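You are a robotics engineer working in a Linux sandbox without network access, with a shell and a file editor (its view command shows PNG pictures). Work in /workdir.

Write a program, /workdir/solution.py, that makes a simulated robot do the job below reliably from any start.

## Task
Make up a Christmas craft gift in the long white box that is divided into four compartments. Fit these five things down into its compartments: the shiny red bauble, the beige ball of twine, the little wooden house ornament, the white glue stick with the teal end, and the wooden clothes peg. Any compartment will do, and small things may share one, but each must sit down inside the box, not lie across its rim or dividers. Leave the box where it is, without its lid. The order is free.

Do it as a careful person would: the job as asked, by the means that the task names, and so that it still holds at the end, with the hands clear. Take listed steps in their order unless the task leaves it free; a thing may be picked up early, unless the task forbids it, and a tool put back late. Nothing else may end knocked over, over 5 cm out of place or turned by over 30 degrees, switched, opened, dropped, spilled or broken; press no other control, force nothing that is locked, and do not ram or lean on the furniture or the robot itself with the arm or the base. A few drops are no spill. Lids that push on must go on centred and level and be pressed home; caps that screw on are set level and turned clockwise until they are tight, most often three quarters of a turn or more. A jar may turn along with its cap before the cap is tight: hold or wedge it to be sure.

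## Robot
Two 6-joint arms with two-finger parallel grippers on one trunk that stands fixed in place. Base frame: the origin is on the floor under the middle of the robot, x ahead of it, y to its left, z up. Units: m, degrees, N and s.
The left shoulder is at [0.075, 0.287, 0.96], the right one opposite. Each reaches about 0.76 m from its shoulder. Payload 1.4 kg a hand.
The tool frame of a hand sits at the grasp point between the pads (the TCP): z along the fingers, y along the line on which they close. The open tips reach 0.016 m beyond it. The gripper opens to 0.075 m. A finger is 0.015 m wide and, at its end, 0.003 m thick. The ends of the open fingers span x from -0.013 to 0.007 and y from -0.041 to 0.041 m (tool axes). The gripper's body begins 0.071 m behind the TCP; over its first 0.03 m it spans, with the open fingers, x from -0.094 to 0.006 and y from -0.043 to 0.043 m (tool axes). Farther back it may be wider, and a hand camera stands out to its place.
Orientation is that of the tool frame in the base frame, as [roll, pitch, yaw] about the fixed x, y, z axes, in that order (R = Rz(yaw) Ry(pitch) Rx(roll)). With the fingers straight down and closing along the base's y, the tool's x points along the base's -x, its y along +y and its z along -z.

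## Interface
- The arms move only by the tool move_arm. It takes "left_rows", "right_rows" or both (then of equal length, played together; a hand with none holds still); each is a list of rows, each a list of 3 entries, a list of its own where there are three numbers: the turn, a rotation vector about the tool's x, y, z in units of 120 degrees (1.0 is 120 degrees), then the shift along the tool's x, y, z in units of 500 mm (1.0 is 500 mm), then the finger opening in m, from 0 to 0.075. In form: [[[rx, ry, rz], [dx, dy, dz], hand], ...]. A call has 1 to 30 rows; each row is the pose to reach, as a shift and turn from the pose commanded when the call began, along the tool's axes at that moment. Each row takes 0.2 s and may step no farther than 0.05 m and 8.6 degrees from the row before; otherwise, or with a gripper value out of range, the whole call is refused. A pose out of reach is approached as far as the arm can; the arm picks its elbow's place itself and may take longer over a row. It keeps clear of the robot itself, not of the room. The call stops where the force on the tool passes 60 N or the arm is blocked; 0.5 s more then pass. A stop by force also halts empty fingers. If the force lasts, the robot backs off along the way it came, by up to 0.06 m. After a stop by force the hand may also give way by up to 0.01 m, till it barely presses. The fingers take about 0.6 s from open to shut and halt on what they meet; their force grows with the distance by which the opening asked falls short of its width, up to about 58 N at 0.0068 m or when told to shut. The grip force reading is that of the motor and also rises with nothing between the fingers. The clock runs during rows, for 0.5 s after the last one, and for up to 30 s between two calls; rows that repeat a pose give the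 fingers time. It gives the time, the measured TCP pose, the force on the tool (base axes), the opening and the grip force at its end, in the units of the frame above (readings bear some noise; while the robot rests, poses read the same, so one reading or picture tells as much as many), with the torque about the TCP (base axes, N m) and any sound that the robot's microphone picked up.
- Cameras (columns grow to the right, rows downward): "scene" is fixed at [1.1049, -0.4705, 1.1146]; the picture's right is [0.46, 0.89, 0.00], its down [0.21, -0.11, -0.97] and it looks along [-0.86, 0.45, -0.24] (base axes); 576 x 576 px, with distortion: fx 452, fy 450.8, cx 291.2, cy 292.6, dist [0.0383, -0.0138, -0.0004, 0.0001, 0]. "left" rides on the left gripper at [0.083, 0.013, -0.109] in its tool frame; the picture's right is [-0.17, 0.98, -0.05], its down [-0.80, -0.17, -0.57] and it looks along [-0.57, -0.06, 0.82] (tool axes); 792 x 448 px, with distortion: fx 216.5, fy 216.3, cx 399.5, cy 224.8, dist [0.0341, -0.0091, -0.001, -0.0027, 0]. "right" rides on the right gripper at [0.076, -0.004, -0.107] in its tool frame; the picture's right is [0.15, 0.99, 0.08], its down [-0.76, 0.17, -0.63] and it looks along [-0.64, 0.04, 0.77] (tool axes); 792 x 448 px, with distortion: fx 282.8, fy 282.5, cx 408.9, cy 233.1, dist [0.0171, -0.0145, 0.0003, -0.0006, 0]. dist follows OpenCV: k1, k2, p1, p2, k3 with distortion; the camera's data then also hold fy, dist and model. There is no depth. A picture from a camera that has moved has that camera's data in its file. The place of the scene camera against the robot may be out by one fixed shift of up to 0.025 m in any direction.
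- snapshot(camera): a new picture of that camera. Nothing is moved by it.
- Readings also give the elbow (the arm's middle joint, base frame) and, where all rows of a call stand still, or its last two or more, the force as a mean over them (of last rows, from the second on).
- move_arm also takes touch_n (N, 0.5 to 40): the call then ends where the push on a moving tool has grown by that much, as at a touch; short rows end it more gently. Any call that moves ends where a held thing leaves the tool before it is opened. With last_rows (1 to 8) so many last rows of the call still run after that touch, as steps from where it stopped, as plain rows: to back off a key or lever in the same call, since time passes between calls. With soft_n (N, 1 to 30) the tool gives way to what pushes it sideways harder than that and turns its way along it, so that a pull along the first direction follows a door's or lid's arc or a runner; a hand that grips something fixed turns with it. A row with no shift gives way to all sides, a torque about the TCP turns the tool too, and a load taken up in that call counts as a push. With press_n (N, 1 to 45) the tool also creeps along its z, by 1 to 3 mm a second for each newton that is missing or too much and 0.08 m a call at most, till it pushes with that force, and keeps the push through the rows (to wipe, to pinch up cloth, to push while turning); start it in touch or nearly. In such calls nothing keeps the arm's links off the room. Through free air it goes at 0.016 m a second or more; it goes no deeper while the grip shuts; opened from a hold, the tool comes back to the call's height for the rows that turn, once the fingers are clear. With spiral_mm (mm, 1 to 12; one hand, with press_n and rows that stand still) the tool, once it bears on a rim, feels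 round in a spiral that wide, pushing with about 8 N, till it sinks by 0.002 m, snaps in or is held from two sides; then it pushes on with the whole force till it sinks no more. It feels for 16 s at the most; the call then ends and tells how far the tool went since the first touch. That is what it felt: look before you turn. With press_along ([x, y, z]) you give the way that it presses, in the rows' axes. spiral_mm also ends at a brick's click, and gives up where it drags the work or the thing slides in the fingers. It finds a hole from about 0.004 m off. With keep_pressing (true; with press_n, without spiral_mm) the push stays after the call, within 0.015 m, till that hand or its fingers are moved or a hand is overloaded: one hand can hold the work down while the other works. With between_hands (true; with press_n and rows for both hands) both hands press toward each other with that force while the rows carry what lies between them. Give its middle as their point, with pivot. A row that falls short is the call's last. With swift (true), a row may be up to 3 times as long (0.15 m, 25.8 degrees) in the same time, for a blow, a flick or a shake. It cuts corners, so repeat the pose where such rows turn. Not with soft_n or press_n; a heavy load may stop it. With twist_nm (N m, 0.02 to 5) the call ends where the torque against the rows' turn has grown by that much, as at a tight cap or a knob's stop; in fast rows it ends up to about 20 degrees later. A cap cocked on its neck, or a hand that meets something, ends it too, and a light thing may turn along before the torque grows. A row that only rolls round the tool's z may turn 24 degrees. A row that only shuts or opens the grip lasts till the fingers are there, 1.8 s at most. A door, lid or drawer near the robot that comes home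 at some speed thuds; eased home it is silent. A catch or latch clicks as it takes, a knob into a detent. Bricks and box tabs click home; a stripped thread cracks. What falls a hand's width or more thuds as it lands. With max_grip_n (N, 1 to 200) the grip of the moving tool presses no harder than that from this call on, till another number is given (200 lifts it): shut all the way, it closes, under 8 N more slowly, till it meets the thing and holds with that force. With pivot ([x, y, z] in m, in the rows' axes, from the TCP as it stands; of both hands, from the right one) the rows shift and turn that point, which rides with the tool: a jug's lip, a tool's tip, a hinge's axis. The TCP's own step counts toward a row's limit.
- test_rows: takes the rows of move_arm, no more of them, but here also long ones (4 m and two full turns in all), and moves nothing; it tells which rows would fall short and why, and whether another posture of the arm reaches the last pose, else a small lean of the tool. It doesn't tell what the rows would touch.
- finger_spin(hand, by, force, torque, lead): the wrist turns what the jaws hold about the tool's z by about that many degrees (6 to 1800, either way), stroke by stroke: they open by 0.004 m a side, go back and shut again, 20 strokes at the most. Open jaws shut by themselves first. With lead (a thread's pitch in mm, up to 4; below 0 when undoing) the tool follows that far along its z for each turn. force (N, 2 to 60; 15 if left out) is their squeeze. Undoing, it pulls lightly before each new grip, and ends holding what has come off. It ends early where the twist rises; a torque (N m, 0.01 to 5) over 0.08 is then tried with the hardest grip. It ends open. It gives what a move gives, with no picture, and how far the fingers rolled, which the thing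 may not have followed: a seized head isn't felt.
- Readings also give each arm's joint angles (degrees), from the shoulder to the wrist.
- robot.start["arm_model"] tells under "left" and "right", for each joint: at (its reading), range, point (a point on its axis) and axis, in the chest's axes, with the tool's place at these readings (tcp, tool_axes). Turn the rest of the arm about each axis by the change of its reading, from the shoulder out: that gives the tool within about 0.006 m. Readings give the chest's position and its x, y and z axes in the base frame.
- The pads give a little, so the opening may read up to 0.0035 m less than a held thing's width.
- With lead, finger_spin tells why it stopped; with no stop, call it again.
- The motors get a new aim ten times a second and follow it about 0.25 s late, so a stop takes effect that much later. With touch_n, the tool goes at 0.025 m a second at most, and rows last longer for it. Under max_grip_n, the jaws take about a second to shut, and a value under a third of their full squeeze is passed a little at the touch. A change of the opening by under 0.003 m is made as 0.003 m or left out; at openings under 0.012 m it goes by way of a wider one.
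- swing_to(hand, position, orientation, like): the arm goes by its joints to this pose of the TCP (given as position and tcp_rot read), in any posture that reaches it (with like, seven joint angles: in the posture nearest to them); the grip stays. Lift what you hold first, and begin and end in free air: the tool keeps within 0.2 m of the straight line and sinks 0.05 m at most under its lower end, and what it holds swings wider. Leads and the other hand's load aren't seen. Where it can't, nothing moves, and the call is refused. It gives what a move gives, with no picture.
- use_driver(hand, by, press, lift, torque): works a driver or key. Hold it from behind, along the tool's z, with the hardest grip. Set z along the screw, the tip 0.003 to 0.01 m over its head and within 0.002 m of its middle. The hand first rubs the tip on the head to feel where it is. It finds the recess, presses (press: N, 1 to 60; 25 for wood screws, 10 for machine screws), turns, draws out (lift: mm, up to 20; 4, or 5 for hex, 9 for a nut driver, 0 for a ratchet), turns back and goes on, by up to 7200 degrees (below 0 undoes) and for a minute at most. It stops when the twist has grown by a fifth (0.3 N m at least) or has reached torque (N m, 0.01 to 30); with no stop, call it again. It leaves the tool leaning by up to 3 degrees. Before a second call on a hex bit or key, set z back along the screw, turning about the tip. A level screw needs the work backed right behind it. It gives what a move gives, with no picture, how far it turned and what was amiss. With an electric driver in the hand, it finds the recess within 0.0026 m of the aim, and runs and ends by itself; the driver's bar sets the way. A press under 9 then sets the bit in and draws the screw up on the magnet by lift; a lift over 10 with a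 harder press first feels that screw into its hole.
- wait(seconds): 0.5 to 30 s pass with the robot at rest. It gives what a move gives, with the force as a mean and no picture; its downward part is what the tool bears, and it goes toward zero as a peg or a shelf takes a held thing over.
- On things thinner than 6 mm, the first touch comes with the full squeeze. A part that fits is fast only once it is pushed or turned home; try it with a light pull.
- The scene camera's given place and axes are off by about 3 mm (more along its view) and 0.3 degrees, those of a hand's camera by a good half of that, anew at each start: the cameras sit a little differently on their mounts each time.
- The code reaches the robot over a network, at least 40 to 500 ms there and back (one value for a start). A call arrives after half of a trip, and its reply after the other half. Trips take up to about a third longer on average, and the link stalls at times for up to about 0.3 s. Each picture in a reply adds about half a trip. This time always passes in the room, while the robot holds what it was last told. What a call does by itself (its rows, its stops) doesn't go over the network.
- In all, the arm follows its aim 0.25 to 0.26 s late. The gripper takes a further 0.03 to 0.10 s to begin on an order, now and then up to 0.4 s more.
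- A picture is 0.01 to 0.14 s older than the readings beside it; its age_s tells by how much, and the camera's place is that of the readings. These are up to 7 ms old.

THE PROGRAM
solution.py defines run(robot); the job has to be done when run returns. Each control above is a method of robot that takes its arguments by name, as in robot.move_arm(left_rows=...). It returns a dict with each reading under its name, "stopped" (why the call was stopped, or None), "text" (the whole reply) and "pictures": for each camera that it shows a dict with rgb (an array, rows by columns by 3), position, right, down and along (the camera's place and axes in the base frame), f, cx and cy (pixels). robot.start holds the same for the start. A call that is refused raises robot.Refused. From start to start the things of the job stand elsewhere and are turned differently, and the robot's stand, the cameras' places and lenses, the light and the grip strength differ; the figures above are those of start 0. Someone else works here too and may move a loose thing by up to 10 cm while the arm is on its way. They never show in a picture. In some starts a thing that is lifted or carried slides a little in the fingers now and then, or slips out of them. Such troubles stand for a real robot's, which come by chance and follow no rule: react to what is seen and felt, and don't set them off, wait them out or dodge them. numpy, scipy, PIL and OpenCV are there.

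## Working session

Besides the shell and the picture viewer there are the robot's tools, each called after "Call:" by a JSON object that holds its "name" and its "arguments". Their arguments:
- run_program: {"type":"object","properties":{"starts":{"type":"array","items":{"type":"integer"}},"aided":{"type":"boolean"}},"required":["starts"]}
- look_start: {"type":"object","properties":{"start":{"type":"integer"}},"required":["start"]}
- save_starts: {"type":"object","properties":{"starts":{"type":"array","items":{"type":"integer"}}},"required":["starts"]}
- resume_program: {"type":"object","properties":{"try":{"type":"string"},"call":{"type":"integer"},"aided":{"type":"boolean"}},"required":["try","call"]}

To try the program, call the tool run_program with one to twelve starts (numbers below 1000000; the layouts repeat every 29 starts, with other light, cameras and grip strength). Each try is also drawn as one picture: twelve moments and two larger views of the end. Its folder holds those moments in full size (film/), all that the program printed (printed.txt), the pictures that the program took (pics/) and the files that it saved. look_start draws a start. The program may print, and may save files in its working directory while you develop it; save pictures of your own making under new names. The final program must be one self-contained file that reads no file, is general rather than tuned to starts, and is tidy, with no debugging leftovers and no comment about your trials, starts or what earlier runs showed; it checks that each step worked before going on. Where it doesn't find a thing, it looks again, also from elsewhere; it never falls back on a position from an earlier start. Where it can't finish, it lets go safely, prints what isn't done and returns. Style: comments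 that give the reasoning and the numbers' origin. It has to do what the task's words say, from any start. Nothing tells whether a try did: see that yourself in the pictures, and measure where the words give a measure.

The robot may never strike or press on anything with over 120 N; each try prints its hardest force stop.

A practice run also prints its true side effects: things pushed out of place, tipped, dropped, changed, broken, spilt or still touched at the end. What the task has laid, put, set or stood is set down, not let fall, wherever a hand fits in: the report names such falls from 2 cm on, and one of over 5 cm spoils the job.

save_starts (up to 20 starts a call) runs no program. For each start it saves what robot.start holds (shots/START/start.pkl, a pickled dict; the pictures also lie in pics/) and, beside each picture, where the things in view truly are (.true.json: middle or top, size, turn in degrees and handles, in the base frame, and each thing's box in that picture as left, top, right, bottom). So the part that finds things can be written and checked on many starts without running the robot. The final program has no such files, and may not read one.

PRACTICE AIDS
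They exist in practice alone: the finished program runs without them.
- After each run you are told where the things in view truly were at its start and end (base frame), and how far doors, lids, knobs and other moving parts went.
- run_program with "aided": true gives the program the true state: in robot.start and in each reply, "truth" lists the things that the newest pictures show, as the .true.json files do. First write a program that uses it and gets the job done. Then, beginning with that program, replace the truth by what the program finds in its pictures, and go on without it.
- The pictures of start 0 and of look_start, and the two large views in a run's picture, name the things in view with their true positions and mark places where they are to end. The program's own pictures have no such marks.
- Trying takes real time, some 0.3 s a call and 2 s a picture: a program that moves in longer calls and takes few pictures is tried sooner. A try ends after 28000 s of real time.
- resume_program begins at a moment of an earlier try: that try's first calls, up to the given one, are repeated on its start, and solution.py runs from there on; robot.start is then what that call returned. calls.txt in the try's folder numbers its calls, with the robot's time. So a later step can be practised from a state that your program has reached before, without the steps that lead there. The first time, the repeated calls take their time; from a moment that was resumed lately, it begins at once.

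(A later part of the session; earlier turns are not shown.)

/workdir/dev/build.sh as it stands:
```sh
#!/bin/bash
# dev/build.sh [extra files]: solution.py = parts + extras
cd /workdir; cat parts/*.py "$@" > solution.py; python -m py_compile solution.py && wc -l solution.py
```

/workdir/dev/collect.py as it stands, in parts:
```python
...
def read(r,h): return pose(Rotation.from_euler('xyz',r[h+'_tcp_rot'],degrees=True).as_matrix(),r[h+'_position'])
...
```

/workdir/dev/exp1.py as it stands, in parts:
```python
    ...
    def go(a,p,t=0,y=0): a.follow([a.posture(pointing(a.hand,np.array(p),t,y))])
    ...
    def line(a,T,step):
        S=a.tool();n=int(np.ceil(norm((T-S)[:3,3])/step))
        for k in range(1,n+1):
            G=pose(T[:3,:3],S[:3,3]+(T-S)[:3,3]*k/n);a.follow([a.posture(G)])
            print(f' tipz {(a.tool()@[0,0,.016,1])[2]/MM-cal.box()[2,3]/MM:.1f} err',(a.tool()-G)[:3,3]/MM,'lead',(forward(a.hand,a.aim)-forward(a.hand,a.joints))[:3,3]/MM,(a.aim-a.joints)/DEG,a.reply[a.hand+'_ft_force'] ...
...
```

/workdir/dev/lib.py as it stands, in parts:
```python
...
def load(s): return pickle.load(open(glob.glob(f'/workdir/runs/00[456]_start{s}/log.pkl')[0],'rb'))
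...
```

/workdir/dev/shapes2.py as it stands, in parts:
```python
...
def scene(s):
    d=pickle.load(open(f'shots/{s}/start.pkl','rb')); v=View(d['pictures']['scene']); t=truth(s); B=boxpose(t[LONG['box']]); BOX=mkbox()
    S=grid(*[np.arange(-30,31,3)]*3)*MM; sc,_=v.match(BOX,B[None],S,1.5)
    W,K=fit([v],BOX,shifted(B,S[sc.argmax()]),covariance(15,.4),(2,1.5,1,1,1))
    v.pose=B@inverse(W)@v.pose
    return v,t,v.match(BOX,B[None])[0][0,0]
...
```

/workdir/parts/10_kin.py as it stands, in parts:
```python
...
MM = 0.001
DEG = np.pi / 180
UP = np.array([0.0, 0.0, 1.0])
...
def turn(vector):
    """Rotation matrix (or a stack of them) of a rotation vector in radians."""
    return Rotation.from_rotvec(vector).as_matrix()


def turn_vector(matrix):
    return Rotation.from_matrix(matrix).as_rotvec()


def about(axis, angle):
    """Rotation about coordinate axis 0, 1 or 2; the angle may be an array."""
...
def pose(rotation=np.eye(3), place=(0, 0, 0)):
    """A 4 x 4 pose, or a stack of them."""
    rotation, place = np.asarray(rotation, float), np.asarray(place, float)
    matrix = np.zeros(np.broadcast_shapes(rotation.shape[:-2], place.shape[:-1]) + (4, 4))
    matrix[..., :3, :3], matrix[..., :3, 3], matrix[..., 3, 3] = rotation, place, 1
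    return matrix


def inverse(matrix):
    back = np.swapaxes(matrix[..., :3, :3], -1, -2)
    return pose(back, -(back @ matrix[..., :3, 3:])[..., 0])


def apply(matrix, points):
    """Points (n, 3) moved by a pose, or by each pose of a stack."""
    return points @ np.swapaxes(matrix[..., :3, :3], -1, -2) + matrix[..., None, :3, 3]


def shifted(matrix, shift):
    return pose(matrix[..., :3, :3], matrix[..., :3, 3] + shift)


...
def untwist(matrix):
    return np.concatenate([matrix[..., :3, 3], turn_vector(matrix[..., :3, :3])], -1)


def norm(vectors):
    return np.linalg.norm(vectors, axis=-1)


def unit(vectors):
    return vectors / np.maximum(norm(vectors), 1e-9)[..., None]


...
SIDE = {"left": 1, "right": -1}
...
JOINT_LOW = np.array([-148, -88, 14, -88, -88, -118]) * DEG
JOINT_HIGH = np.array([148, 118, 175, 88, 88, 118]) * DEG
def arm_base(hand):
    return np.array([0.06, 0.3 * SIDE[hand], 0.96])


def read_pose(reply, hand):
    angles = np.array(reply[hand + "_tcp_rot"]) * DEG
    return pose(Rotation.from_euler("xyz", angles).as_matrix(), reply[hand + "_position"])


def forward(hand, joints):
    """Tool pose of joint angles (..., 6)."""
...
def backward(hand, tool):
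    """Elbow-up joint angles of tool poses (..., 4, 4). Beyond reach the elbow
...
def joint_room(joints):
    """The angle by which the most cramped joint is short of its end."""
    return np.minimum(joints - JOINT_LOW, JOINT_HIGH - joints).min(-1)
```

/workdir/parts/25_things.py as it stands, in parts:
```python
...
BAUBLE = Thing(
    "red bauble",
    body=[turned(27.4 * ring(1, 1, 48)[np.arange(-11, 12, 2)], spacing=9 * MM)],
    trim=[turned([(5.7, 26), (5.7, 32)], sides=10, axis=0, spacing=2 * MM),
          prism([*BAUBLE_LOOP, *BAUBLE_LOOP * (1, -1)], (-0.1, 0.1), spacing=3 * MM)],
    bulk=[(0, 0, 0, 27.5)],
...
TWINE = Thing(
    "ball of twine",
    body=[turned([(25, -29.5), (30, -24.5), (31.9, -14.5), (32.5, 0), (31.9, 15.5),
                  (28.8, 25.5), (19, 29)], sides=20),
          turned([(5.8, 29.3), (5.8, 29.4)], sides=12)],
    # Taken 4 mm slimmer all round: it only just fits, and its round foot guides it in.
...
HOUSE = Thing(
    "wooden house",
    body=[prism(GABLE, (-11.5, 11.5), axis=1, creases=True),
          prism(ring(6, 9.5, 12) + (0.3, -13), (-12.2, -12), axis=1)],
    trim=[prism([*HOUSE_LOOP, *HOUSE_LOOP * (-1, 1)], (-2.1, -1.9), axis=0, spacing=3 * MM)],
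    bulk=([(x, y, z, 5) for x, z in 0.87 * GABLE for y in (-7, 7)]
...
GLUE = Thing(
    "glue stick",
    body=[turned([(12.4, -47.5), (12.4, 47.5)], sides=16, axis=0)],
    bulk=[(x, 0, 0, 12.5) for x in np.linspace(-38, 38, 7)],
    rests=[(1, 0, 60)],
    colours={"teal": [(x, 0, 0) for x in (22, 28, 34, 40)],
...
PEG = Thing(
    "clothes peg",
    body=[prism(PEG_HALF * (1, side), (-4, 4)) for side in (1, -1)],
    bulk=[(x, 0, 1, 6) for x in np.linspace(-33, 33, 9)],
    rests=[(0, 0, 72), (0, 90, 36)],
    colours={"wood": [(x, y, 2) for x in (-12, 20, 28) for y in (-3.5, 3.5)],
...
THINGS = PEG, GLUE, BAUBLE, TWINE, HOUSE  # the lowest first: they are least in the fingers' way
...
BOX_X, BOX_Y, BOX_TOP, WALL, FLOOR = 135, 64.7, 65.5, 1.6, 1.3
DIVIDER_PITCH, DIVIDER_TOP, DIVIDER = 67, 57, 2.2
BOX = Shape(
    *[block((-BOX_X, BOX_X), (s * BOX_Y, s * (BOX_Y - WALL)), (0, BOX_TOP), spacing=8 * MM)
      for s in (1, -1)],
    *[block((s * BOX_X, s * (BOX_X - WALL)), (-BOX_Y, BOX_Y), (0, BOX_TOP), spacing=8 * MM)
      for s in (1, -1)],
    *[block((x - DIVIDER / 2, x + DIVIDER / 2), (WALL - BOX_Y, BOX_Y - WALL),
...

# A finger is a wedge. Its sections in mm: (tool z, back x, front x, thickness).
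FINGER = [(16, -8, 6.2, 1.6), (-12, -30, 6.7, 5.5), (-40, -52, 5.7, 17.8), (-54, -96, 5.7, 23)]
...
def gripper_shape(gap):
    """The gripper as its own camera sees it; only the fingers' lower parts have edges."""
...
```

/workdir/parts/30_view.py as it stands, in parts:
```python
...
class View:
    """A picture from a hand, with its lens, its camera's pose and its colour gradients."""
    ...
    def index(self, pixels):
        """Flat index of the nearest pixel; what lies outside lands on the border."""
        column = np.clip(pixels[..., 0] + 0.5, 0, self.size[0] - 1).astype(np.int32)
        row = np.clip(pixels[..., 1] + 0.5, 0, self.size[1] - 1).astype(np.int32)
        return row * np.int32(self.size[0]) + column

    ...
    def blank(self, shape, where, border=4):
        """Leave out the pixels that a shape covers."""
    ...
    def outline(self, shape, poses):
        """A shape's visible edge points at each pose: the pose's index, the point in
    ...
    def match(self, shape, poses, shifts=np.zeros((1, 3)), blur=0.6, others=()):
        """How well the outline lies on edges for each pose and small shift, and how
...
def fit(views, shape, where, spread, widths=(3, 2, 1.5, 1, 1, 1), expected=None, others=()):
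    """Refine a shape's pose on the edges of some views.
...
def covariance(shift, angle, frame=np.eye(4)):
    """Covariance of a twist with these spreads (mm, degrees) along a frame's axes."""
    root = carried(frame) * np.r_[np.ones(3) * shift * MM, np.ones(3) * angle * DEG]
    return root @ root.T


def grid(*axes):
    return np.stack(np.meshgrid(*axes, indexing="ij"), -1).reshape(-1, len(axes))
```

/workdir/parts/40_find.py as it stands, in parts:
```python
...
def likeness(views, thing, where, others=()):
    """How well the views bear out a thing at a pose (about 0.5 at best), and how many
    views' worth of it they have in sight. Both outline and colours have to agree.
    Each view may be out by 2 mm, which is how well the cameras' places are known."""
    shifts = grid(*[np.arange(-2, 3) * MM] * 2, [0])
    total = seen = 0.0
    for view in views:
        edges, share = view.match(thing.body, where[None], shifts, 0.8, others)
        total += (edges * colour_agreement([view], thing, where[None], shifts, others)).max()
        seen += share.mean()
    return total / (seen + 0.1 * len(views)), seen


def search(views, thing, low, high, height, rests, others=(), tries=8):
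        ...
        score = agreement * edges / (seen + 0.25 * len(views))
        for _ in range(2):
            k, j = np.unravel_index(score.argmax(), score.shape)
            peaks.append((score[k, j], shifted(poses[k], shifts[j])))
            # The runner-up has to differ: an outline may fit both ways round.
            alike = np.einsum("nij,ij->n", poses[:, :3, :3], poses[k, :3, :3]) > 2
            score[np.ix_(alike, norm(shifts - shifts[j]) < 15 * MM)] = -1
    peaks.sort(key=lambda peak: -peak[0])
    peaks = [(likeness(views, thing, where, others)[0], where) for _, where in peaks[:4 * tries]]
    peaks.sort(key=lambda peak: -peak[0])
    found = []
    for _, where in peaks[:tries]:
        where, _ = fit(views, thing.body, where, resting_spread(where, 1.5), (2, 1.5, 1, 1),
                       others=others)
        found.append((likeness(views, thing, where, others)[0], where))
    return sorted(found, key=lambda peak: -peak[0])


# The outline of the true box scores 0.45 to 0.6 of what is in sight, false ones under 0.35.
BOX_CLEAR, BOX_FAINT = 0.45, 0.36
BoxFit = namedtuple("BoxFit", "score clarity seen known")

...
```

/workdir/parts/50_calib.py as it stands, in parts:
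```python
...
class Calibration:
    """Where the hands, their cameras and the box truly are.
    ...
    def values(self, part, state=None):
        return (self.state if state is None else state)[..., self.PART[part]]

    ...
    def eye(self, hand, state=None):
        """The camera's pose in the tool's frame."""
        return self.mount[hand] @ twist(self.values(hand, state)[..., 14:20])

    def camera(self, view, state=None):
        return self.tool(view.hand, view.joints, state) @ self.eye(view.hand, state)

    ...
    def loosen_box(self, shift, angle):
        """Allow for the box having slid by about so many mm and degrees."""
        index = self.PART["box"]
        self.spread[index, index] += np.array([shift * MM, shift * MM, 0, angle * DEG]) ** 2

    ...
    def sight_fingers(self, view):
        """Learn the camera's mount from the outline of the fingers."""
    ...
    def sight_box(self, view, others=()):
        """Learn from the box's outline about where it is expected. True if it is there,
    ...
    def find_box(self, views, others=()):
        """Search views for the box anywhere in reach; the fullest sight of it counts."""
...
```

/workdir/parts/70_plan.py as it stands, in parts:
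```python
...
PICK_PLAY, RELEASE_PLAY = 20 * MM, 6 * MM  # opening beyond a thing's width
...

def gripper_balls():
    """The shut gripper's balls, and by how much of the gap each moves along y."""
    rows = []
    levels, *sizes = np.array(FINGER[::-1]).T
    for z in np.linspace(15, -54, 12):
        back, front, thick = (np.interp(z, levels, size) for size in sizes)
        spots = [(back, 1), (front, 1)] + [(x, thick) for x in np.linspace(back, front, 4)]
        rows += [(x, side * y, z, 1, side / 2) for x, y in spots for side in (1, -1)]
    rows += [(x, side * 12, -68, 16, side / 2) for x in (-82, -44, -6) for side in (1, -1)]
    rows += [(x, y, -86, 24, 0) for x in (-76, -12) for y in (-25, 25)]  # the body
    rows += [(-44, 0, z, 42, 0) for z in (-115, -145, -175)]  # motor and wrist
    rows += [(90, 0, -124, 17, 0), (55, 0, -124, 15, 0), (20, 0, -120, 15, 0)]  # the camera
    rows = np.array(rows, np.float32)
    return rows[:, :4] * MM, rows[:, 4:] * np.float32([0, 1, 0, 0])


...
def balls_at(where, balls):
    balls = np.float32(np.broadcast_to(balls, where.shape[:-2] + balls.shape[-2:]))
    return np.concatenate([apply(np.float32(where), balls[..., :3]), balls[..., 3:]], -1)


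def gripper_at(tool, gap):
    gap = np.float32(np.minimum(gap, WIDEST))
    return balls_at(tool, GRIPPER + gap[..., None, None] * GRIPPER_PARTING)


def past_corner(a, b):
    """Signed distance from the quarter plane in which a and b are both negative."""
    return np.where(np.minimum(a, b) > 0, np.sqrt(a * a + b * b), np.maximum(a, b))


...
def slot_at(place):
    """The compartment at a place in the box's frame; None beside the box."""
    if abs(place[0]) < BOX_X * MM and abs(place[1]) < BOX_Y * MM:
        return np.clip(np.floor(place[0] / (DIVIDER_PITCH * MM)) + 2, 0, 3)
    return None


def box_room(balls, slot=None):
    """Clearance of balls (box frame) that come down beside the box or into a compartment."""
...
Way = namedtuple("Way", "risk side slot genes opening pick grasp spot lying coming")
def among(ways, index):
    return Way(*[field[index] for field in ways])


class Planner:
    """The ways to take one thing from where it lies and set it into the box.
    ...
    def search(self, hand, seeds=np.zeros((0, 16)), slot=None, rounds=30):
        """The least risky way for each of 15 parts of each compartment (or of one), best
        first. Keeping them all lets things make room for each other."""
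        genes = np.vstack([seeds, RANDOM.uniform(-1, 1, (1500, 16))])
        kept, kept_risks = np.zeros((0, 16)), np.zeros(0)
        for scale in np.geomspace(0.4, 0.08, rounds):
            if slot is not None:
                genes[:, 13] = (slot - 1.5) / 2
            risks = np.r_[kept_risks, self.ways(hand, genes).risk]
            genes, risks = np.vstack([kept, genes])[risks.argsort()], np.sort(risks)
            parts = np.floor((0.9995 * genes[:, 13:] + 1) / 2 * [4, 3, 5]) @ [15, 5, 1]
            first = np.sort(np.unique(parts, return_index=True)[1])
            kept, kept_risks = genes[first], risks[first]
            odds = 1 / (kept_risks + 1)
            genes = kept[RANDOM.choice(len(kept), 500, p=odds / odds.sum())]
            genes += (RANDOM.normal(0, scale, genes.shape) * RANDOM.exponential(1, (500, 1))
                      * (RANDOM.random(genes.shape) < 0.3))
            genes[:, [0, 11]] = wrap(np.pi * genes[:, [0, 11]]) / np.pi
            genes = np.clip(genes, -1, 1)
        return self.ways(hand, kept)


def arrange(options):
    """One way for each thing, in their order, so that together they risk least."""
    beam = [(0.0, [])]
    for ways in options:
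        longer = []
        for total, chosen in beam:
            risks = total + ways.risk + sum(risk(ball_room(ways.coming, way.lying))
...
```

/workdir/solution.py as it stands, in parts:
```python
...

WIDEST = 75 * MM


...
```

```bash
cd /workdir && python - <<'E'
import re
p='parts/40_find.py';s=open(p).read()
s=s.replace('''    """How well the views bear out a thing at a pose (about 0.5 at best), and how many
    views' worth of it they have in sight. Both outline and colours have to agree.
    Each view may be out by 2 mm, which is how well the cameras' places are known."""''','''    """How well the views bear out a thing at a pose (about 1 for a good sight). Both
    outline and colours have to agree. Each view may be out by 2 mm, which is how well
    the cameras' places are known."""''')
s=s.replace("    return total / (seen + 0.1 * len(views)), seen\n","    # A mere glimpse must not count for as much as a full sight.\n    return total / (max(seen, 0.3 * len(views)) + 0.1 * len(views)) / thing.outline\n")
s=s.replace("likeness(views, thing, where, others)[0]","likeness(views, thing, where, others)")
s=s.replace('''

# The outline of the true box''','''

def with_loop(views, where, others):
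    """The bauble's pose, turned so that its cap and loop lie where the views show them."""
    heading, dip, roll = DEG * grid(np.arange(0, 360, 5), (-70, -50, -30, -10, 5, 20), (0, 60, 120)).T
    poses = pose(about(2, heading) @ about(1, dip) @ about(0, roll), where[:3, 3])
    shifts = grid(*[np.arange(-1, 2) * 1.5 * MM] * 2, [0])
    others = [*others, (BAUBLE.body, where)]
    return poses[sum(view.match(BAUBLE.trim, poses, shifts, 2, others)[0].max(1)
                     for view in views).argmax()]


def in_hand(view, thing, grasp):
    """A held thing's pose in the tool's frame, in which the view has to be given. Between
    the pads it can slide along x and z and turn about y."""
    angles = np.arange(-30, 31, 5) * DEG
    shifts = grid(np.arange(-12, 13, 1.5) * MM, np.arange(-1, 2) * 1.5 * MM, np.arange(-12, 13, 1.5) * MM)
    poses = pose(about(1, angles) @ grasp[:3, :3], grasp[:3, 3])
    edges, seen = view.match(thing.body, poses, shifts, 1.5)
    # Of equal fits, the one nearest to the last known grasp counts.
    score = edges / (seen + 0.1) * (1 - 0.3 * abs(angles)[:, None] - 10 * norm(shifts))
    k, j = np.unravel_index(score.argmax(), score.shape)
    start = shifted(poses[k], shifts[j])
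    spread = covariance(np.array([4, 1, 4]), np.array([2, 6, 2]), pose(grasp[:3, :3].T))
    fits = [fit([view], thing.body, first, spread, expected=grasp)[0] for first in (grasp, start)]
    edges, seen = view.match(thing.body, np.array(fits), blur=0.8)
    score = np.ravel(edges / (seen + 0.1)) / thing.outline
    return fits[score.argmax()] if score.max() > 0.4 else grasp


# The outline of the true box''')
open(p,'w').write(s)

p='parts/70_plan.py';s=open(p).read()
a=s.index('def gripper_balls():');b=s.index('def past_corner')
balls=s[a:b];s=s[:a]+s[b:]
s=s.replace('''        return self.ways(hand, kept)
''','''        return self.ways(hand, kept)

    def revise(self, hand, way):
        """A way brought up to date; if it has grown riskier, the best one in its compartment."""
        same = among(self.ways(hand, way.genes[None]), 0)
        if same.risk < way.risk + 0.3:
            return same
        return among(self.search(hand, way.genes[None], way.slot), 0)
''')
open(p,'w').write(s)
p='parts/25_things.py';s=open(p).read()
s=s.rstrip('\n')+'\n\n\n'+balls.rstrip('\n')+'\n'
s=s.replace("# A finger is a wedge.","WIDEST = 75 * MM\n# A finger is a wedge.")
open(p,'w').write(s)
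E
tail -5 parts/25_things.py; head -5 parts/30_view.py
cat > parts/60_arm.py <<'E'


# ---------------------------------------------------------------------- arms

TRAVEL_HEIGHT = 115 * MM  # the house's loop, the highest thing in reach, ends at 95 mm


class Setback(Exception):
    """A step did not go as planned: the hand has to come clear and look again."""


def within_reach(joints):
    """Room (radians) that a posture leaves. A nearly straight elbow follows badly, so
    it counts as ending 10 degrees early."""
    return np.minimum(joint_room(joints), joints[..., 2] - JOINT_LOW[2] - 10 * DEG)


def pointing(hand, place, tilt, heading):
    """A tool pose with the fingers down, tilted away from the arm's base (degrees)."""
    out = np.arctan2(*(place - arm_base(hand))[1::-1])
    return pose(about(2, out) @ about(1, np.pi - tilt * DEG) @ about(2, out - heading * DEG), place)


def drawn_back(tool, rise):
    """A tool pose raised along the pads' plane, so that they pass what lies between them."""
    way = UP - tool[:3, 1] * tool[2, 1]
    return shifted(tool, way * rise / way[2])


class Arm:
    """One arm, moved by true tool poses.

    `aim` is the posture last commanded and `joints` the one read. Friction holds each
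    joint a little behind its aim, on the side that it came from (`drag`, -1 to 1).
    """

    FRICTION = np.array([0.14, 0.45, 0.35, 0.22, 0.15, 0.2]) * DEG  # a low measured lag

    def __init__(self, robot, hand, calibration):
        self.robot, self.hand, self.calibration = robot, hand, calibration
        self.note(robot.start)
        self.aim, self.drag, self.opening = self.joints, np.zeros(6), WIDEST
        self.friction = 1.3 * self.FRICTION
        self.load = self.grasp = None  # the thing held, and its pose in the tool's frame

    def note(self, reply):
        self.joints = backward(self.hand, read_pose(reply, self.hand))
        self.gap = reply[self.hand + "_finger_gap"]

    def tool(self):
        return self.calibration.tool(self.hand, self.joints)

    def posture(self, tool):
        """Joints for a tool pose; if that is too far, the hand tilts outward till it reaches."""
        out = unit(np.cross(tool[:3, 3] - arm_base(self.hand), UP))
        tilted = pose(turn(np.arange(60)[:, None] * DEG * out) @ tool[:3, :3], tool[:3, 3])
        joints = self.calibration.joints(self.hand, tilted)
        joints[:, 4:] = np.clip(joints[:, 4:], JOINT_LOW[4:] + DEG, JOINT_HIGH[4:] - DEG)
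        return joints[np.minimum(within_reach(joints), 0).argmax()]

    def miss(self, tool):
        """By what distance and angle the hand is off its posture for a tool pose."""
        here, there = forward(self.hand, np.array([self.joints, self.posture(tool)]))
        return norm(untwist(inverse(here) @ there).reshape(2, 3))

    def send(self, aims, **options):
        """Command a run of postures, cut into rows of 40 mm and 8 degrees at most.
        False if the robot fell short of them."""
        rows, gap = [self.aim], self.gap
        for aim in aims:
            fine = forward(self.hand, np.linspace(rows[-1], aim, 21))
            steps = untwist(inverse(fine[:-1]) @ fine[1:])
            size = np.maximum(norm(steps[:, :3]) / 0.04, norm(steps[:, 3:]) / (8 * DEG)).max()
            rows += list(np.linspace(rows[-1], aim, int(20 * size) + 2)[1:])
        for first in range(0, len(rows) - 1, 30):
            batch = np.array(rows[first:first + 31])
            poses = forward(self.hand, batch)
            options[self.hand + "_rows"] = [
                [list(step[3:] / (120 * DEG)), list(step[:3] / 0.5), float(self.opening)]
                for step in untwist(inverse(poses[0]) @ poses[1:])]
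            reply = self.robot.move_arm(**options)
            self.note(reply)
            short = reply["stopped"] or any("out of reach" in key for key in reply)
            self.aim = self.joints if short else batch[-1]  # cut short, it holds where it is
            if reply["stopped"]:
                raise Setback(f"the {self.hand} arm stopped: {reply['stopped']}")
            if short:
                return False
        return True

    def follow(self, postures, free=True):
        """Move so that the readings pass through these postures. In free air, what a joint
        falls short by after turning back tells its friction."""
        start, turned_from = self.joints, self.drag
        aims, aim, last = [], self.aim, start
        for posture in postures:
            drag = np.clip(self.drag + (posture - last) / (0.25 * DEG), -1, 1)
            aim = aim + self.friction * (drag - self.drag)
            if abs(posture - last).max() > 8 * DEG:
                aims.append(aim + 0.05 * (posture - last))  # all joints break loose together
            aim, last, self.drag = aim + posture - last, posture, drag
            aims.append(aim)
        if self.send(aims) and free:
            trust = 0.1 / (1 + (abs(last - start).max() / (15 * DEG)) ** 2)  # far off, sag differs
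            self.friction += trust * (last - self.joints) * (self.drag - turned_from)
            self.friction = np.clip(self.friction, self.FRICTION / 2, 3 * self.FRICTION)

    def above(self, tool, height):
        """This pose, raised as far as hand and load need to clear a height over the table."""
        for _ in range(3):
            reached = self.calibration.tool(self.hand, self.posture(tool))
            balls = gripper_at(reached, self.gap)
            if self.load:
                balls = np.vstack([balls, balls_at(reached @ self.grasp, self.load.balls)])
            lack = self.calibration.box()[2, 3] + height - (balls[:, 2] - balls[:, 3]).min()
            tool = shifted(tool, max(lack, 0) * UP)
        return tool

    def travel(self, goal):
        """Go straight up, and then over everything to the goal or to the place above it."""
        start = self.tool()
        ends = [self.above(tool, TRAVEL_HEIGHT) for tool in (start, goal)]
        if (ends[0] - start)[2, 3] > 5 * MM:
            self.glide(ends[0], step=25 * MM)
        path = self.calibration.tool(self.hand, np.linspace(*map(self.posture, ends), 6)[1:])
        self.follow([self.posture(self.above(tool, TRAVEL_HEIGHT)) for tool in path])

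    def settle(self, tool):
        """Correct in free air till the tool is at a pose."""
        for _ in range(4):
            if (self.miss(tool) < (0.8 * MM, DEG)).all():
                return
            self.follow([self.posture(tool)])

    def glide(self, goal, step=12 * MM, push=6):
        """Go straight to a pose in short steps, each of which makes good the last one's error.
        False if something holds the hand back by more than `push` (N)."""
        start = self.tool()
        way, swing = (goal - start)[:3, 3], turn_vector(goal[:3, :3] @ start[:3, :3].T)
        lag, lead = self.aim - self.joints, 0
        for share in np.linspace(0, 1, int(norm(way) / step) + 2)[1:]:
            tool = pose(turn(share * swing) @ start[:3, :3], start[:3, 3] + share * way)
            for _ in range(6):
                self.follow([self.posture(tool)], free=False)
                behind = (tool - self.tool())[:3, 3] @ unit(way)
                if behind < (step / 4 if share < 1 else step / 10):
                    lag, lead = self.aim - self.joints, 0
                    break
                # The soft joints press with 0.45 N for each mm that the aim runs ahead.
                stuck = lead > 0 and (lead + behind) * 0.45 / MM > push
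                lead += behind
                if stuck:
                    self.send([self.joints + lag])
                    return False
        return True

    def reach(self, tool):
        """Go to a pose near the things, from above. True if the hand was nearly there."""
        near = (self.miss(tool) < (10 * MM, 8 * DEG)).all()
        if not near:
            self.travel(tool)
            self.settle(self.above(tool, TRAVEL_HEIGHT))
            if not self.glide(tool, step=20 * MM):
                raise Setback("something is in the hand's way")
        self.settle(tool)
        return near

    def grip(self, opening, **options):
        self.opening = np.clip(opening, 0, WIDEST)
        self.send([self.aim] * 3, **options)

    def look(self):
        """A picture from this hand, with the posture at which it was taken."""
        view = View(self.robot.snapshot(camera=self.hand)["pictures"][self.hand], self.hand,
                    gap=self.gap)
        view.joints = backward(self.hand, view.pose @ inverse(self.calibration.mount[self.hand]))
        return view
E
cat > parts/80_job.py <<'E'


# --------------------------------------------------------------------- scene

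TABLE = np.array([(0.27, -0.55), (0.8, 0.55)])  # the part of it that the arms can reach
# True sights have a likeness of 0.65 to 1.3, false ones mostly under 0.5.
SURE, LIKELY = 0.8, 0.5


class Scene:
    """What the pictures have shown. The things' poses are kept in the box's frame, since
    the cameras are calibrated against the box."""

    def __init__(self, calibration):
        self.calibration, self.places = calibration, {}

    def where(self, thing):
        return self.calibration.box() @ self.places[thing]

    def bodies(self, but=None):
        return [(thing.body, self.where(thing)) for thing in self.places if thing is not but]

    def around(self, thing):
        return [balls_at(place, other.balls) for other, place in self.places.items()
                if other is not thing]

    def seated(self, thing):
        """Whether a thing is down in a compartment: it reaches the lower half of it, and its
        body ends within 1 cm of the rim (the twine and the house are nearly as tall)."""
        if thing not in self.places or slot_at(self.places[thing][:3, 3]) is None:
            return False
        heights = apply(self.places[thing], thing.body.corners)[:, 2] / MM
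        return heights.min() < DIVIDER_TOP / 2 and heights.max() < BOX_TOP + 10

    def look(self, arm, fingers=False):
        """Take a picture and learn from it how the hand holds its load and where the box is."""
        view = arm.look()
        if fingers:
            self.calibration.sight_fingers(view)
        view.pose = self.calibration.eye(arm.hand)
        view.blank(gripper_shape(view.gap), pose())
        if arm.load:
            arm.grasp = in_hand(view, arm.load, arm.grasp)
            view.blank(arm.load.body, arm.grasp)
        return view

    def watch(self, arm):
        view = self.look(arm)
        if self.calibration.sight_box(view, self.bodies(arm.load)) is False:
            print("box not seen")
        return view

    def find(self, thing, views, reach=None):
        """Search views for a thing, within `reach` of its last place or on the whole table.
        Notes its place if it is likely there; returns its likeness."""
        for view in views:
            view.pose = self.calibration.camera(view)
        box = self.calibration.box()
        others = [(BOX, box)] + self.bodies(thing)
        corners = TABLE if reach is None else self.where(thing)[:2, 3] + [[-reach], [reach]]
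        best, found = 0, None
        for k, rests in enumerate(thing.rests):
            for score, where in search(views, thing, *corners, box[2, 3], rests, others)[:1]:
                score *= 0.85 if k else 1  # in doubt it lies the usual way up
                if score > best:
                    best, found = score, where
            if best > SURE:
                break
        if best > LIKELY:
            found = with_loop(views, found, others) if thing is BAUBLE else found
            self.places[thing] = inverse(box) @ found
        return best


# ----------------------------------------------------------------------- job

# For the left hand (the right one mirrors them): place, tilt, heading. From 25 cm over the
# table the three lookouts cover this arm's half of it.
PARKED = (0.25, 0.48, 1.02), 0, 0
LOOKOUTS = [((0.33, 0.25, 1.02), 0, -10), ((0.46, 0.24, 1.0), 5, -15), ((0.39, 0.07, 1.0), 0, 0)]
GRIP_FORCE = 20  # N; ample for things of under 100 g


def station(arm, place, tilt, heading):
    side = SIDE[arm.hand]
    return pointing(arm.hand, np.multiply(place, (1, side, 1)), tilt, side * heading)


class Job:
    def __init__(self, robot):
        self.calibration = Calibration(robot.start)
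        self.scene = Scene(self.calibration)
        self.arms = {side: Arm(robot, hand, self.calibration) for hand, side in SIDE.items()}
        self.seeds = {}

    def park(self, but=None):
        for arm in self.arms.values():
            if arm is not but and arm.miss(station(arm, *PARKED))[0] > 0.04:
                arm.travel(station(arm, *PARKED))

    def survey(self):
        views = []
        for arm in self.arms.values():
            self.park(but=arm)
            own = []
            for lookout in LOOKOUTS:
                arm.travel(station(arm, *lookout))
                own.append(self.scene.look(arm, fingers=True))
            if not self.calibration.find_box(own[::-1]):
                print("no box")
            views += own
        for thing in BAUBLE, TWINE, GLUE, HOUSE, PEG:
            self.scene.find(thing, views)

    def plan(self, things):
        """The planner and way for the first of the things, leaving room for the others."""
        planners, options = [], []
        for thing in things:
            planner = Planner(self.calibration, thing, self.scene.where(thing), self.scene.around(thing))
            ways = []
            for hand in SIDE:
                ways.append(planner.search(hand, self.seeds.get((thing, hand), np.zeros((0, 16)))))
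                self.seeds[thing, hand] = ways[-1].genes
            planners.append(planner)
            options.append(Way(*map(np.concatenate, zip(*ways))))
        first, *later = arrange(options)[1]
        planners[0].reserved = [way.coming for way in later]
        return planners[0], first

    def take(self, arm, planner, way):
        """Close in on a thing, looking at each stage, then grip it and lift it."""
        thing, views = planner.thing, []
        arm.opening = WIDEST
        arm.travel(way.pick @ pose(place=(0, 0, -0.14)))
        for _ in range(5):
            views.append(self.scene.watch(arm))
            if min(self.scene.find(thing, some, 20 * MM) for some in (views[-1:], views)) < LIKELY:
                raise Setback("it is not where it was")
            planner.where = self.scene.where(thing)
            way = planner.revise(arm.hand, way)
            arm.opening = way.opening
            top = apply(planner.where, thing.shape.corners)[:, 2].max()
            if arm.reach(drawn_back(way.pick, top + 30 * MM - way.pick[2, 3])) and len(views) > 1:
                break
        arm.glide(way.pick)
        if arm.miss(way.pick)[0] > 5 * MM:
            raise Setback("the fingers did not get down beside it")
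        arm.grip(0, max_grip_n=GRIP_FORCE)
        width = np.ptp(apply(way.grasp, thing.body.corners)[:, 1])
        if not -5 * MM < arm.gap - width < 5 * MM:
            raise Setback("the fingers did not shut on it as they should")
        arm.load, arm.grasp = thing, way.grasp
        self.scene.watch(arm)
        return way

    def set_down(self, arm, planner, way):
        """Carry the load over its compartment, look, lower it and let go."""
        thing = arm.load
        for _ in range(3):
            for _ in range(5):
                place = self.calibration.box() @ way.spot @ inverse(arm.grasp)
                hover = arm.above(place, (BOX_TOP + 10) * MM)
                if arm.reach(hover) and planner.held:
                    break
                self.scene.watch(arm)
                planner.held = arm.grasp, arm.gap
                way = planner.revise(arm.hand, way)
            arm.glide(place)
            if arm.miss(place)[0] < 8 * MM:
                break
            arm.glide(hover)
            planner.held = None
            self.calibration.loosen_box(3, 1)
        self.scene.watch(arm)
        self.scene.places[thing] = inverse(self.calibration.box()) @ arm.tool() @ arm.grasp
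        self.let_go(arm)
        self.calibration.loosen_box(2, 0.7)

    def let_go(self, arm):
        arm.load = None
        arm.grip(arm.gap + RELEASE_PLAY + 2 * MM)
        arm.glide(drawn_back(arm.tool(), 45 * MM))

    def look_for(self, arm, thing):
        """Look at a thing's last place from three sides and find it there or near."""
        views = []
        arm.travel(arm.tool())
        arm.opening = WIDEST
        place = self.scene.where(thing)[:3, 3]
        out = np.arctan2(*(place - arm_base(arm.hand))[1::-1]) / DEG
        for heading in -50, 50:
            arm.travel(pointing(arm.hand, place, 0, out + heading) @ pose(place=(0, 0, -0.18)))
            views.append(self.scene.watch(arm))
        return any(self.scene.find(thing, views, reach) > LIKELY for reach in (0.04, 0.16))

    def do(self):
        self.survey()
        for _ in range(10):
            things = [thing for thing in THINGS if not self.scene.seated(thing)]
            if not things:
                break
            planner, way = self.plan([thing for thing in things if thing in self.scene.places])
            arm = self.arms[way.side]
            try:
                self.park(but=arm)
                self.set_down(arm, planner, self.take(arm, planner, way))
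            except Setback as setback:
                print(f"{planner.thing.name}: {setback}")
                self.let_go(arm)
            self.look_for(arm, planner.thing)
        self.park()


def run(robot):
    Job(robot).do()
E
cat > dev/trace.py <<'E'
# ---- development tracing (not part of the final program)
import builtins,pickle,time,traceback
np.set_printoptions(precision=1,suppress=True,linewidth=220)
_LOG=open('log.txt','w',buffering=1);_REC=[];_S={'n':0,'pic':0,'t':0,'truth':{}}
def _log(*a): builtins.print(f"[{_S['n']} {_S['t']:.0f}s]",*a,file=_LOG)
def print(*a): _log('PRINT',*a);builtins.print(*a)
_LONG={'box':'divided bauble box',TWINE:'ball of twine',HOUSE:'wooden house ornament',BAUBLE:'boxed bauble',GLUE:'glue stick',PEG:'clothes peg'}
def _a(T): return f'tilt{np.arccos(-T[2,2]*.9999)/DEG:3.0f} cant{np.arcsin(T[2,1])/DEG:4.0f} lean{np.arctan2(-T[2,0],-T[2,2])/DEG:4.0f}'
def _p(T): return f"{T[:3,3]/MM} rpy{Rotation.from_matrix(T[:3,:3]).as_euler('xyz',degrees=True).round()}"
def _w(w): return f"{'LR'[int(w.side<0)]}{w.slot:.0f} risk {w.risk:.1f} pick {_a(w.pick)} sk{(30*w.genes[6:8]**3).round()} grasp {w.grasp[:3,3]/MM} place {_a(w.spot@inverse(w.grasp))} spot {_p(w.spot)} room {box_room(w.lying,w.slot)/MM:.0f} {box_room(w.coming[len(w.lying):],w.slot)/MM:.0f}"
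class _Robot:
    def __init__(s,r): s.r=r;s.start=r.start;s.Refused=r.Refused;_REC.append(r.start);_S['truth'].update({t['name']:t for t in r.start.get('truth',[])})
    def move_arm(s,**k):
        o=s.r.move_arm(**k);_S['n']+=1;_S['t']=o['t'];_S['last']=o;_REC.append({a:b for a,b in o.items() if a not in('text','truth')})
        odd={a:b for a,b in o.items() if b and a not in('t','text','truth','pictures') and not a.startswith(('left_','right_','chest')) and 'allow a turn' not in a}
        if odd:_log('ODD',odd)
        return o
    def snapshot(s,**k):
        o=s.r.snapshot(**k);_S['n']+=1;_S['pic']+=1;_REC.append(o);_S['truth'].update({t['name']:t for t in o.get('truth',[])});return o
def _wrap(owner,name,after):
    f=getattr(owner,name) if owner else globals()[name]
    def g(*a,**k):
        t=time.process_time();r=f(*a,**k);_S['dt']=time.process_time()-t;after(r,*a,**k);return r
    setattr(owner,name,g) if owner else globals().__setitem__(name,g)
def _draw(view,items,name):
    im=cv2.resize(view.rgb[...,::-1],None,fx=1.5,fy=1.5,interpolation=cv2.INTER_CUBIC)
    for sh,T,col in items:
        _,P,px,st=view.outline(sh,T[None])
        for p,s,z in zip(px,st,P[:,2]):
            a=((p-s*.25+.5)*1.5-.5)*16;b=((p+s*.25+.5)*1.5-.5)*16
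            if z>.02 and abs(a).max()<1e6: cv2.line(im,tuple(int(x) for x in a),tuple(int(x) for x in b),col,1,cv2.LINE_AA,4)
    cv2.imwrite(name,im)
def _follow(r,s,postures,**k):
    B=inverse(s.calibration.box());T=s.tool();G=s.calibration.tool(s.hand,postures[-1])
    _log('   mv',s.hand[0],'at',(B@T)[:3,3]/MM,'err',(B@T-B@G)[:3,3]/MM,'lead',(forward(s.hand,s.aim)-forward(s.hand,s.joints))[:3,3]/MM,'F',_S['last'][s.hand+'_ft_force'],f'gap {s.gap/MM:.1f}','dq',((s.joints-postures[-1])/DEG*10).round())
def _look(v,s):
    v.n=_S['n'];_log(f'  pic {v.n}',s.hand,_a(s.tool()),'friction',s.friction/s.FRICTION)
def _sight(r,s,v,others=()):
    m=np.ravel(v.match(BOX,s.box()[None],others=others))
    _log(f'  box in pic {v.n}',r,f'{m[0]/(m[1]+.01):.2f} seen {m[1]:.2f}',s.state[-4:-1]/MM,round(s.state[-1]/DEG,1));_draw(v,[(BOX,s.box(),(255,0,0))]+[(a,b,(0,255,255)) for a,b in others],f'b{v.n:03d}.jpg')
def _find(r,s,th,views,*a,**k):
    _log(f' find {th.name} {[v.n for v in views]} {a} -> {r:.2f}',_p(s.places[th]) if th in s.places else None,f"{_S['dt']:.0f}s")
    if th in s.places and len(views)<5:
        for v in views:_draw(v,[(th.shape,s.where(th),(0,255,0))],f'f{v.n:03d}.jpg')
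def _inhand(r,v,th,g):
    m=np.ravel(v.match(th.body,r[None],blur=.8))
    _log(f'  in hand pic {v.n} {m[0]/(m[1]+.1)/th.outline:.2f} seen {m[1]:.2f} moved',(r-g)[:3,3]/MM,turn_vector(r[:3,:3]@g[:3,:3].T)/DEG);_draw(v,[(th.shape,g,(0,0,255)),(th.shape,r,(0,255,0))],f'h{v.n:03d}.jpg')
_wrap(Arm,'follow',_follow);_wrap(Arm,'look',_look);_wrap(Calibration,'sight_box',_sight);_wrap(Scene,'find',_find);_wrap(None,'in_hand',_inhand)
_wrap(Arm,'glide',lambda r,s,g,**k:_log('  glide',r,k,'miss',s.miss(g)/[MM,DEG]))
_wrap(Arm,'grip',lambda r,s,o,**k:_log(f'  grip {o/MM:.1f} gap {s.gap/MM:.1f}',_S['last'][s.hand+'_grip_force'],'at',(inverse(s.calibration.box())@s.tool())[:3,3]/MM))
_wrap(Planner,'revise',lambda r,s,h,w,**k:_log(' revise',f"{_S['dt']:.0f}s",_w(r)))
_wrap(None,'arrange',lambda r,o:[_log(f'PLAN {r[0]:.1f}',_w(w)) for w in r[1]])
_wrap(Calibration,'find_box',lambda r,s,*a:_log(' find_box',r,f"{_S['dt']:.0f}s"))
_run=run
def run(robot):
    t=time.time()
    try:_run(_Robot(robot))
    except Exception: print(traceback.format_exc())
    finally:
        _log(f'END real {time.time()-t:.0f}s cpu {time.process_time():.0f}s pics',_S['pic']);pickle.dump(_REC,open('rec.pkl','wb'))
E
dev/build.sh dev/trace.py
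```

```text
def gripper_at(tool, gap):
    gap = np.float32(np.minimum(gap, WIDEST))
    return balls_at(tool, GRIPPER + gap[..., None, None] * GRIPPER_PARTING)
# ------------------------------------------------------------------ pictures

FAINT_EDGE = 1.5  # Lab units a pixel; the wood's grain stays mostly under this


1575 solution.py
```

Call:
{"name": "run_program", "arguments": {"starts": [0], "aided": true}}

```text
start 0: the program ran to its end; ended at 490 s after 136 calls; force stops 0; side effects: none; picture: runs/007_start0/film.png
truly, at the start (base frame, m): boxed bauble middle [0.416, -0.256, 0.796], turned -89.0 degrees; divided bauble box middle [0.465, 0.026, 0.797], turned -166.0 degrees; ball of twine middle [0.371, 0.247, 0.794], turned -153.0 degrees; wooden house ornament middle [0.542, 0.308, 0.811], turned -156.0 degrees; glue stick middle [0.547, -0.267, 0.777], turned -83.0 degrees; clothes peg middle [0.346, -0.163, 0.769], turned -73.0 degrees
truly, at the end (base frame, m): boxed bauble middle [0.416, -0.256, 0.796], turned -89.0 degrees; divided bauble box middle [0.465, 0.026, 0.797], turned -166.0 degrees; ball of twine middle [0.371, 0.247, 0.794], turned -153.0 degrees; wooden house ornament middle [0.542, 0.308, 0.811], turned -156.0 degrees; glue stick middle [0.547, -0.267, 0.777], turned -83.0 degrees; clothes peg middle [0.346, -0.163, 0.769], turned -73.0 degrees; gift card middle [0.627, 0.511, 0.765], turned -89.0 degrees
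truly, parts that move: left table drawer slides from 0 (shut) to 320 (open) mm: 0 at the start, 0 to 0 on the way, 0 at the end; green fold-out ornament cover turns from 0 (shut) to 355 (open) degrees: -0 at the start, -0 to -0 on the way, -0 at the end; right table drawer slides from 0 (shut) to 320 (open) mm: 0 at the start, 0 to 0 on the way, 0 at the end; battery candle key slides from 0 (shut) to 2 (open) mm: -0 at the start, -0 to -0 on the way, -0 at the end
clothes peg: it is not where it was
clothes peg: it is not where it was
clothes peg: it is not where it was
clothes peg: it is not where it was
clothes peg: it is not where it was
clothes peg: it is not where it was
clothes peg: it is not where it was
clothes peg: it is not where it was
clothes peg: it is not where it was
clothes peg: it is not where it was
```

```bash
cd /workdir/runs/007_start0 && ls | head -20; head -62 log.txt | cut -c1-250; tail -1 log.txt
```

```text
b002.jpg
b004.jpg
b009.jpg
b011.jpg
b016.jpg
b025.jpg
b027.jpg
b029.jpg
b037.jpg
b039.jpg
b041.jpg
b049.jpg
b051.jpg
b053.jpg
b061.jpg
b063.jpg
b065.jpg
b073.jpg
b075.jpg
b077.jpg
[1 3s]    mv l at [-219.6  248.5  260.5] err [ 0.4 -1.5  0.5] lead [-1.3  2.2  0.2] F [4.3, -0.9, 2.3] gap 75.0 dq [-3. -0. -1. -1. -1. -5.]
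[2 3s]   pic 2 left tilt  1 cant   0 lean   0 friction [1.3 1.3 1.3 1.3 1.3 1.3]
[3 6s]    mv l at [-83.1 242.  237.5] err [ 6.9  2.  -2.5] lead [-6.7  1.  -0.3] F [9.1, -0.4, 3.6] gap 75.0 dq [  4.   2.   1. -16.   2.   7.]
[4 6s]   pic 4 left tilt  7 cant   1 lean   7 friction [1.3 1.3 1.3 1.5 1.3 1.3]
[5 9s]    mv l at [-167.    71.4  237.2] err [-7.   1.4 -2.8] lead [-3.1  1.4  6.7] F [-2.0, 1.8, -2.3] gap 75.0 dq [-3. -9. 22. -2. -0. -3.]
[6 9s]   pic 6 left tilt  4 cant  -2 lean   3 friction [1.3 1.2 1.1 1.5 1.3 1.3]
[6 9s]   box in pic 4 True 0.56 seen 0.94 [457.4  26.8 767.7] 14.5
[6 9s]   box in pic 2 True 0.57 seen 0.70 [455.7  27.1 768.4] 14.4
[6 9s]  find_box True 7s
[7 21s]    mv l at [-87.4 492.1 257.8] err [-0.7  2.3  6.2] lead [-0.2  0.2  0.8] F [3.4, 5.0, 3.0] gap 75.0 dq [  4.   5. -20.  17.  -1.   4.]
[8 25s]    mv r at [-191.5 -235.2  251. ] err [-0.9  2.  -0.6] lead [ 2.   0.1 -0.2] F [-1.1, -1.3, -1.8] gap 75.0 dq [ 3. -1.  3. -0. -1.  1.]
[9 25s]   pic 9 right tilt  1 cant   0 lean  -0 friction [1.3 1.3 1.3 1.3 1.3 1.3]
[10 28s]    mv r at [ -64.4 -259.7  233.9] err [-2.2  0.1  2.3] lead [ 4.  -3.3 -4. ] F [-11.4, -1.6, -4.5] gap 75.0 dq [-0. -9.  9. -3.  0.  2.]
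[11 28s]   pic 11 right tilt  6 cant  -1 lean   6 friction [1.3 1.3 1.3 1.3 1.3 1.3]
[12 31s]    mv r at [-85.5 -78.8 228.8] err [ 2.3 -1.  -2.8] lead [-1.8  0.2  3.3] F [5.7, 2.7, 3.2] gap 75.0 dq [-2.  7. -5.  0. -1. -4.]
[13 31s]   pic 13 right tilt  5 cant   3 lean   4 friction [1.3 1.3 1.4 1.3 1.3 1.4]
[13 31s]   box in pic 11 True 0.42 seen 0.89 [458.5  28.9 771.9] 14.2
[13 31s]   box in pic 9 True 0.47 seen 0.68 [458.6  29.4 771.5] 14.3
[13 31s]  find_box True 7s
[13 31s]  find red bauble [2, 4, 6, 9, 11, 13] () -> 1.08 [-112.5 -238.2   27.3] rpy[   0.  -10. -104.] 4s
[13 31s]  find ball of twine [2, 4, 6, 9, 11, 13] () -> 0.90 [-41.2 234.9  29.5] rpy[ -0.  -0. -11.] 2s
[13 31s]  find glue stick [2, 4, 6, 9, 11, 13] () -> 1.24 [   5.4 -302.4   13.1] rpy[-0.  0. -7.] 5s
[13 31s]  find wooden house [2, 4, 6, 9, 11, 13] () -> 1.14 [144.2 254.1  28.4] rpy[  0.   0. 163.] 17s
[13 31s]  find clothes peg [2, 4, 6, 9, 11, 13] () -> 0.64 [349.  219.7   5.9] rpy[90.  0.  5.] 12s
[13 31s] PLAN 4.8 L0 risk 1.3 pick tilt 48 cant  -0 lean  48 sk[ 0. -0.] grasp [-2.4 -0.  18. ] place tilt 39 cant -14 lean  37 spot [-110.2  -13.    13.4] rpy[ 76.  11. -88.] room 12 3
[13 31s] PLAN 4.8 R2 risk 0.8 pick tilt 24 cant  -0 lean  24 sk[ 0. -0.] grasp [-3.1  0.   7.8] place tilt 16 cant  -7 lean  15 spot [39.1  0.2 19.8] rpy[-7.  9. 90.] room 13 1
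[13 31s] PLAN 4.8 L3 risk 1.6 pick tilt 39 cant -27 lean  29 sk[ 0. -0.] grasp [-2.6  0.  10.6] place tilt 17 cant   0 lean  17 spot [99.6 10.6 34.4] rpy[  6.  19. -74.] room 4 2
[13 31s] PLAN 4.8 L1 risk 0.2 pick tilt 14 cant   0 lean  14 sk[-0. -0.] grasp [-5.   0.   2.5] place tilt 15 cant  -4 lean  14 spot [-33.5  -1.7  31.6] rpy[ -3.  -2. -27.] room 6 7
[13 31s] PLAN 4.8 L0 risk 0.3 pick tilt 20 cant   0 lean  20 sk[1. 0.] grasp [-3.9  4.6  6.3] place tilt 25 cant   4 lean  24 spot [-92.8  13.   32.4] rpy[  4.   4. -91.] room 11 7
[14 66s]    mv r at [-328.1 -442.4  251. ] err [-0.5 -0.1  2.5] lead [-0.7 -1.8  0. ] F [5.4, -4.7, 3.4] gap 75.0 dq [-1.  0. -6.  5. -0.  1.]
[15 71s]    mv l at [230.2 204.1 131.8] err [-0.3 -4.7  1.1] lead [ 1.8  0.4 -3.6] F [-9.4, 1.2, -0.2] gap 75.0 dq [-3.  2. -7.  6.  5. -4.]
[16 71s]   pic 16 left tilt 48 cant  -1 lean  48 friction [1.2 1.2 1.1 1.6 1.3 1.2]
[16 71s]   box in pic 16 None 0.00 seen 0.00 [458.6  29.4 771.5] 14.3
[16 71s]  find clothes peg [16] (0.02,) -> 0.00 [349.  219.7   5.9] rpy[90.  0.  5.] 0s
[16 71s]  find clothes peg [16] (0.02,) -> 0.00 [349.  219.7   5.9] rpy[90.  0.  5.] 0s
[16 71s] PRINT clothes peg: it is not where it was
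[17 74s]   grip 83.0 gap 75.0 0.0 at [230.1 203.6 131.9]
[18 75s]    mv l at [229.9 204.2 138.2] err [-0.2  0.5 -4.9] lead [ 0.7  0.7 10.3] F [-2.2, -0.1, -2.0] gap 75.0 dq [-0.  6. -2.  1. -2.  0.]
[19 76s]    mv l at [230.  204.  141.3] err [-0.1  0.3 -1.8] lead [ 0.3  0.1 10.9] F [1.3, -1.3, -1.2] gap 75.0 dq [-0.  3. -2.  2. -1. -0.]
[20 77s]    mv l at [231.1 204.8 154.9] err [1.  1.  0.5] lead [-0.1 -1.4 11.5] F [5.0, -0.4, -2.7] gap 75.0 dq [ 1. -1.  2. -4. -1.  1.]
[21 78s]    mv l at [229.  203.3 165.2] err [-1.1 -0.6 -0.4] lead [ 0.7 -1.1 11.8] F [-0.4, 0.1, -2.1] gap 75.0 dq [-1. -4.  8. -6.  1. -0.]
[22 79s]    mv l at [230.8 203.7 178. ] err [ 0.8 -0.3  1.1] lead [-0.5 -0.2 10.7] F [-1.4, 0.4, -2.3] gap 75.0 dq [ 1. -1.  0. -3.  2.  0.]
[22 79s]   glide True {} miss [1.4 0.3]
[23 81s]    mv l at [230.8 203.7 178. ] err [-0.  -0.   0.1] lead [-0.5 -0.2 10.6] F [0.4, -0.5, -1.8] gap 75.0 dq [ 0. -0.  1. -1.  1.  0.]
[24 85s]    mv l at [347.4 222.2 190.3] err [-1.7  2.5  4.4] lead [ 1.1  1.1 -5.2] F [-8.1, -0.7, -1.5] gap 75.0 dq [  0. -13.  16.  -4.  -5.   1.]
[25 85s]   pic 25 left tilt 54 cant  39 lean  41 friction [1.2 1.3 1.1 1.6 1.3 1.2]
[25 85s]   box in pic 25 None 0.03 seen 0.00 [458.6  29.4 771.5] 14.3
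[26 91s]    mv l at [349.3 217.3 183.4] err [ 0.2 -2.4 -2.4] lead [-0.2  3.3 -2.6] F [-12.4, -1.3, -0.9] gap 75.0 dq [ -2.  16. -29.  17.   2.  -1.]
[27 91s]   pic 27 left tilt 54 cant -38 lean  41 friction [1.2 1.3 1.1 1.6 1.3 1.2]
[27 91s]   box in pic 27 None 0.00 seen 0.00 [458.6  29.4 771.5] 14.3
[27 91s]  find clothes peg [25, 27] (0.04,) -> 0.15 [349.  219.7   5.9] rpy[90.  0.  5.] 1s
[27 91s]  find clothes peg [25, 27] (0.16,) -> 0.37 [349.  219.7   5.9] rpy[90.  0.  5.] 2s
[27 91s] PLAN 9.6 L0 risk 1.2 pick tilt 47 cant  -0 lean  47 sk[0. 0.] grasp [-4.  0. 19.] place tilt 38 cant -11 lean  36 spot [-99.4 -14.2  13.5] rpy[ 78.  11. -78.] room 11 4
[27 91s] PLAN 9.6 R1 risk 0.5 pick tilt  7 cant   3 lean   6 sk[ 0. -0.] grasp [-6.7  0.   8.2] place tilt  7 cant  -7 lean   2 spot [-27.5   1.2  16.6] rpy[-10.   4.  89.] room 11 2
[27 91s] PLAN 9.6 R2 risk 1.0 pick tilt 23 cant  10 lean -21 sk[-0.  0.] grasp [-3.9 -0.   6.5] place tilt 20 cant   7 lean  19 spot [36.7 -8.4 32.2] rpy[-27.  20. 114.] room 2 3
[27 91s] PLAN 9.6 L3 risk 0.2 pick tilt 18 cant  -0 lean  17 sk[-0. -0.] grasp [-4.9 -0.   2.9] place tilt 19 cant  -7 lean  17 spot [100.6  -6.7  32.3] rpy[ -7.  -3. -21.] room 6 7
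[27 91s] PLAN 9.6 L0 risk 0.4 pick tilt  7 cant   0 lean   7 sk[ 0. -0.] grasp [-4.  -4.6  5.9] place tilt 10 cant  -8 lean   6 spot [-93.3  23.4  33. ] rpy[  1.   8. -84.] room 10 5
[28 114s]    mv l at [227.9 210.1 128.5] err [-1.8  1.2 -2.2] lead [0.1 0.1 7.3] F [7.8, -0.6, -1.0] gap 75.0 dq [ 0. -1.  5. -1. -1. -3.]
[29 114s]   pic 29 left tilt 47 cant  -0 lean  47 friction [1.2 1.2 1.1 1.6 1.3 1.3]
[29 114s]   box in pic 29 None 0.00 seen 0.00 [458.6  29.4 771.5] 14.3
[29 114s]  find clothes peg [29] (0.02,) -> 0.00 [349.  219.7   5.9] rpy[90.  0.  5.] 0s
[29 114s]  find clothes peg [29] (0.02,) -> 0.00 [349.  219.7   5.9] rpy[90.  0.  5.] 0s
[136 490s] END real 636s cpu 269s pics 36
```

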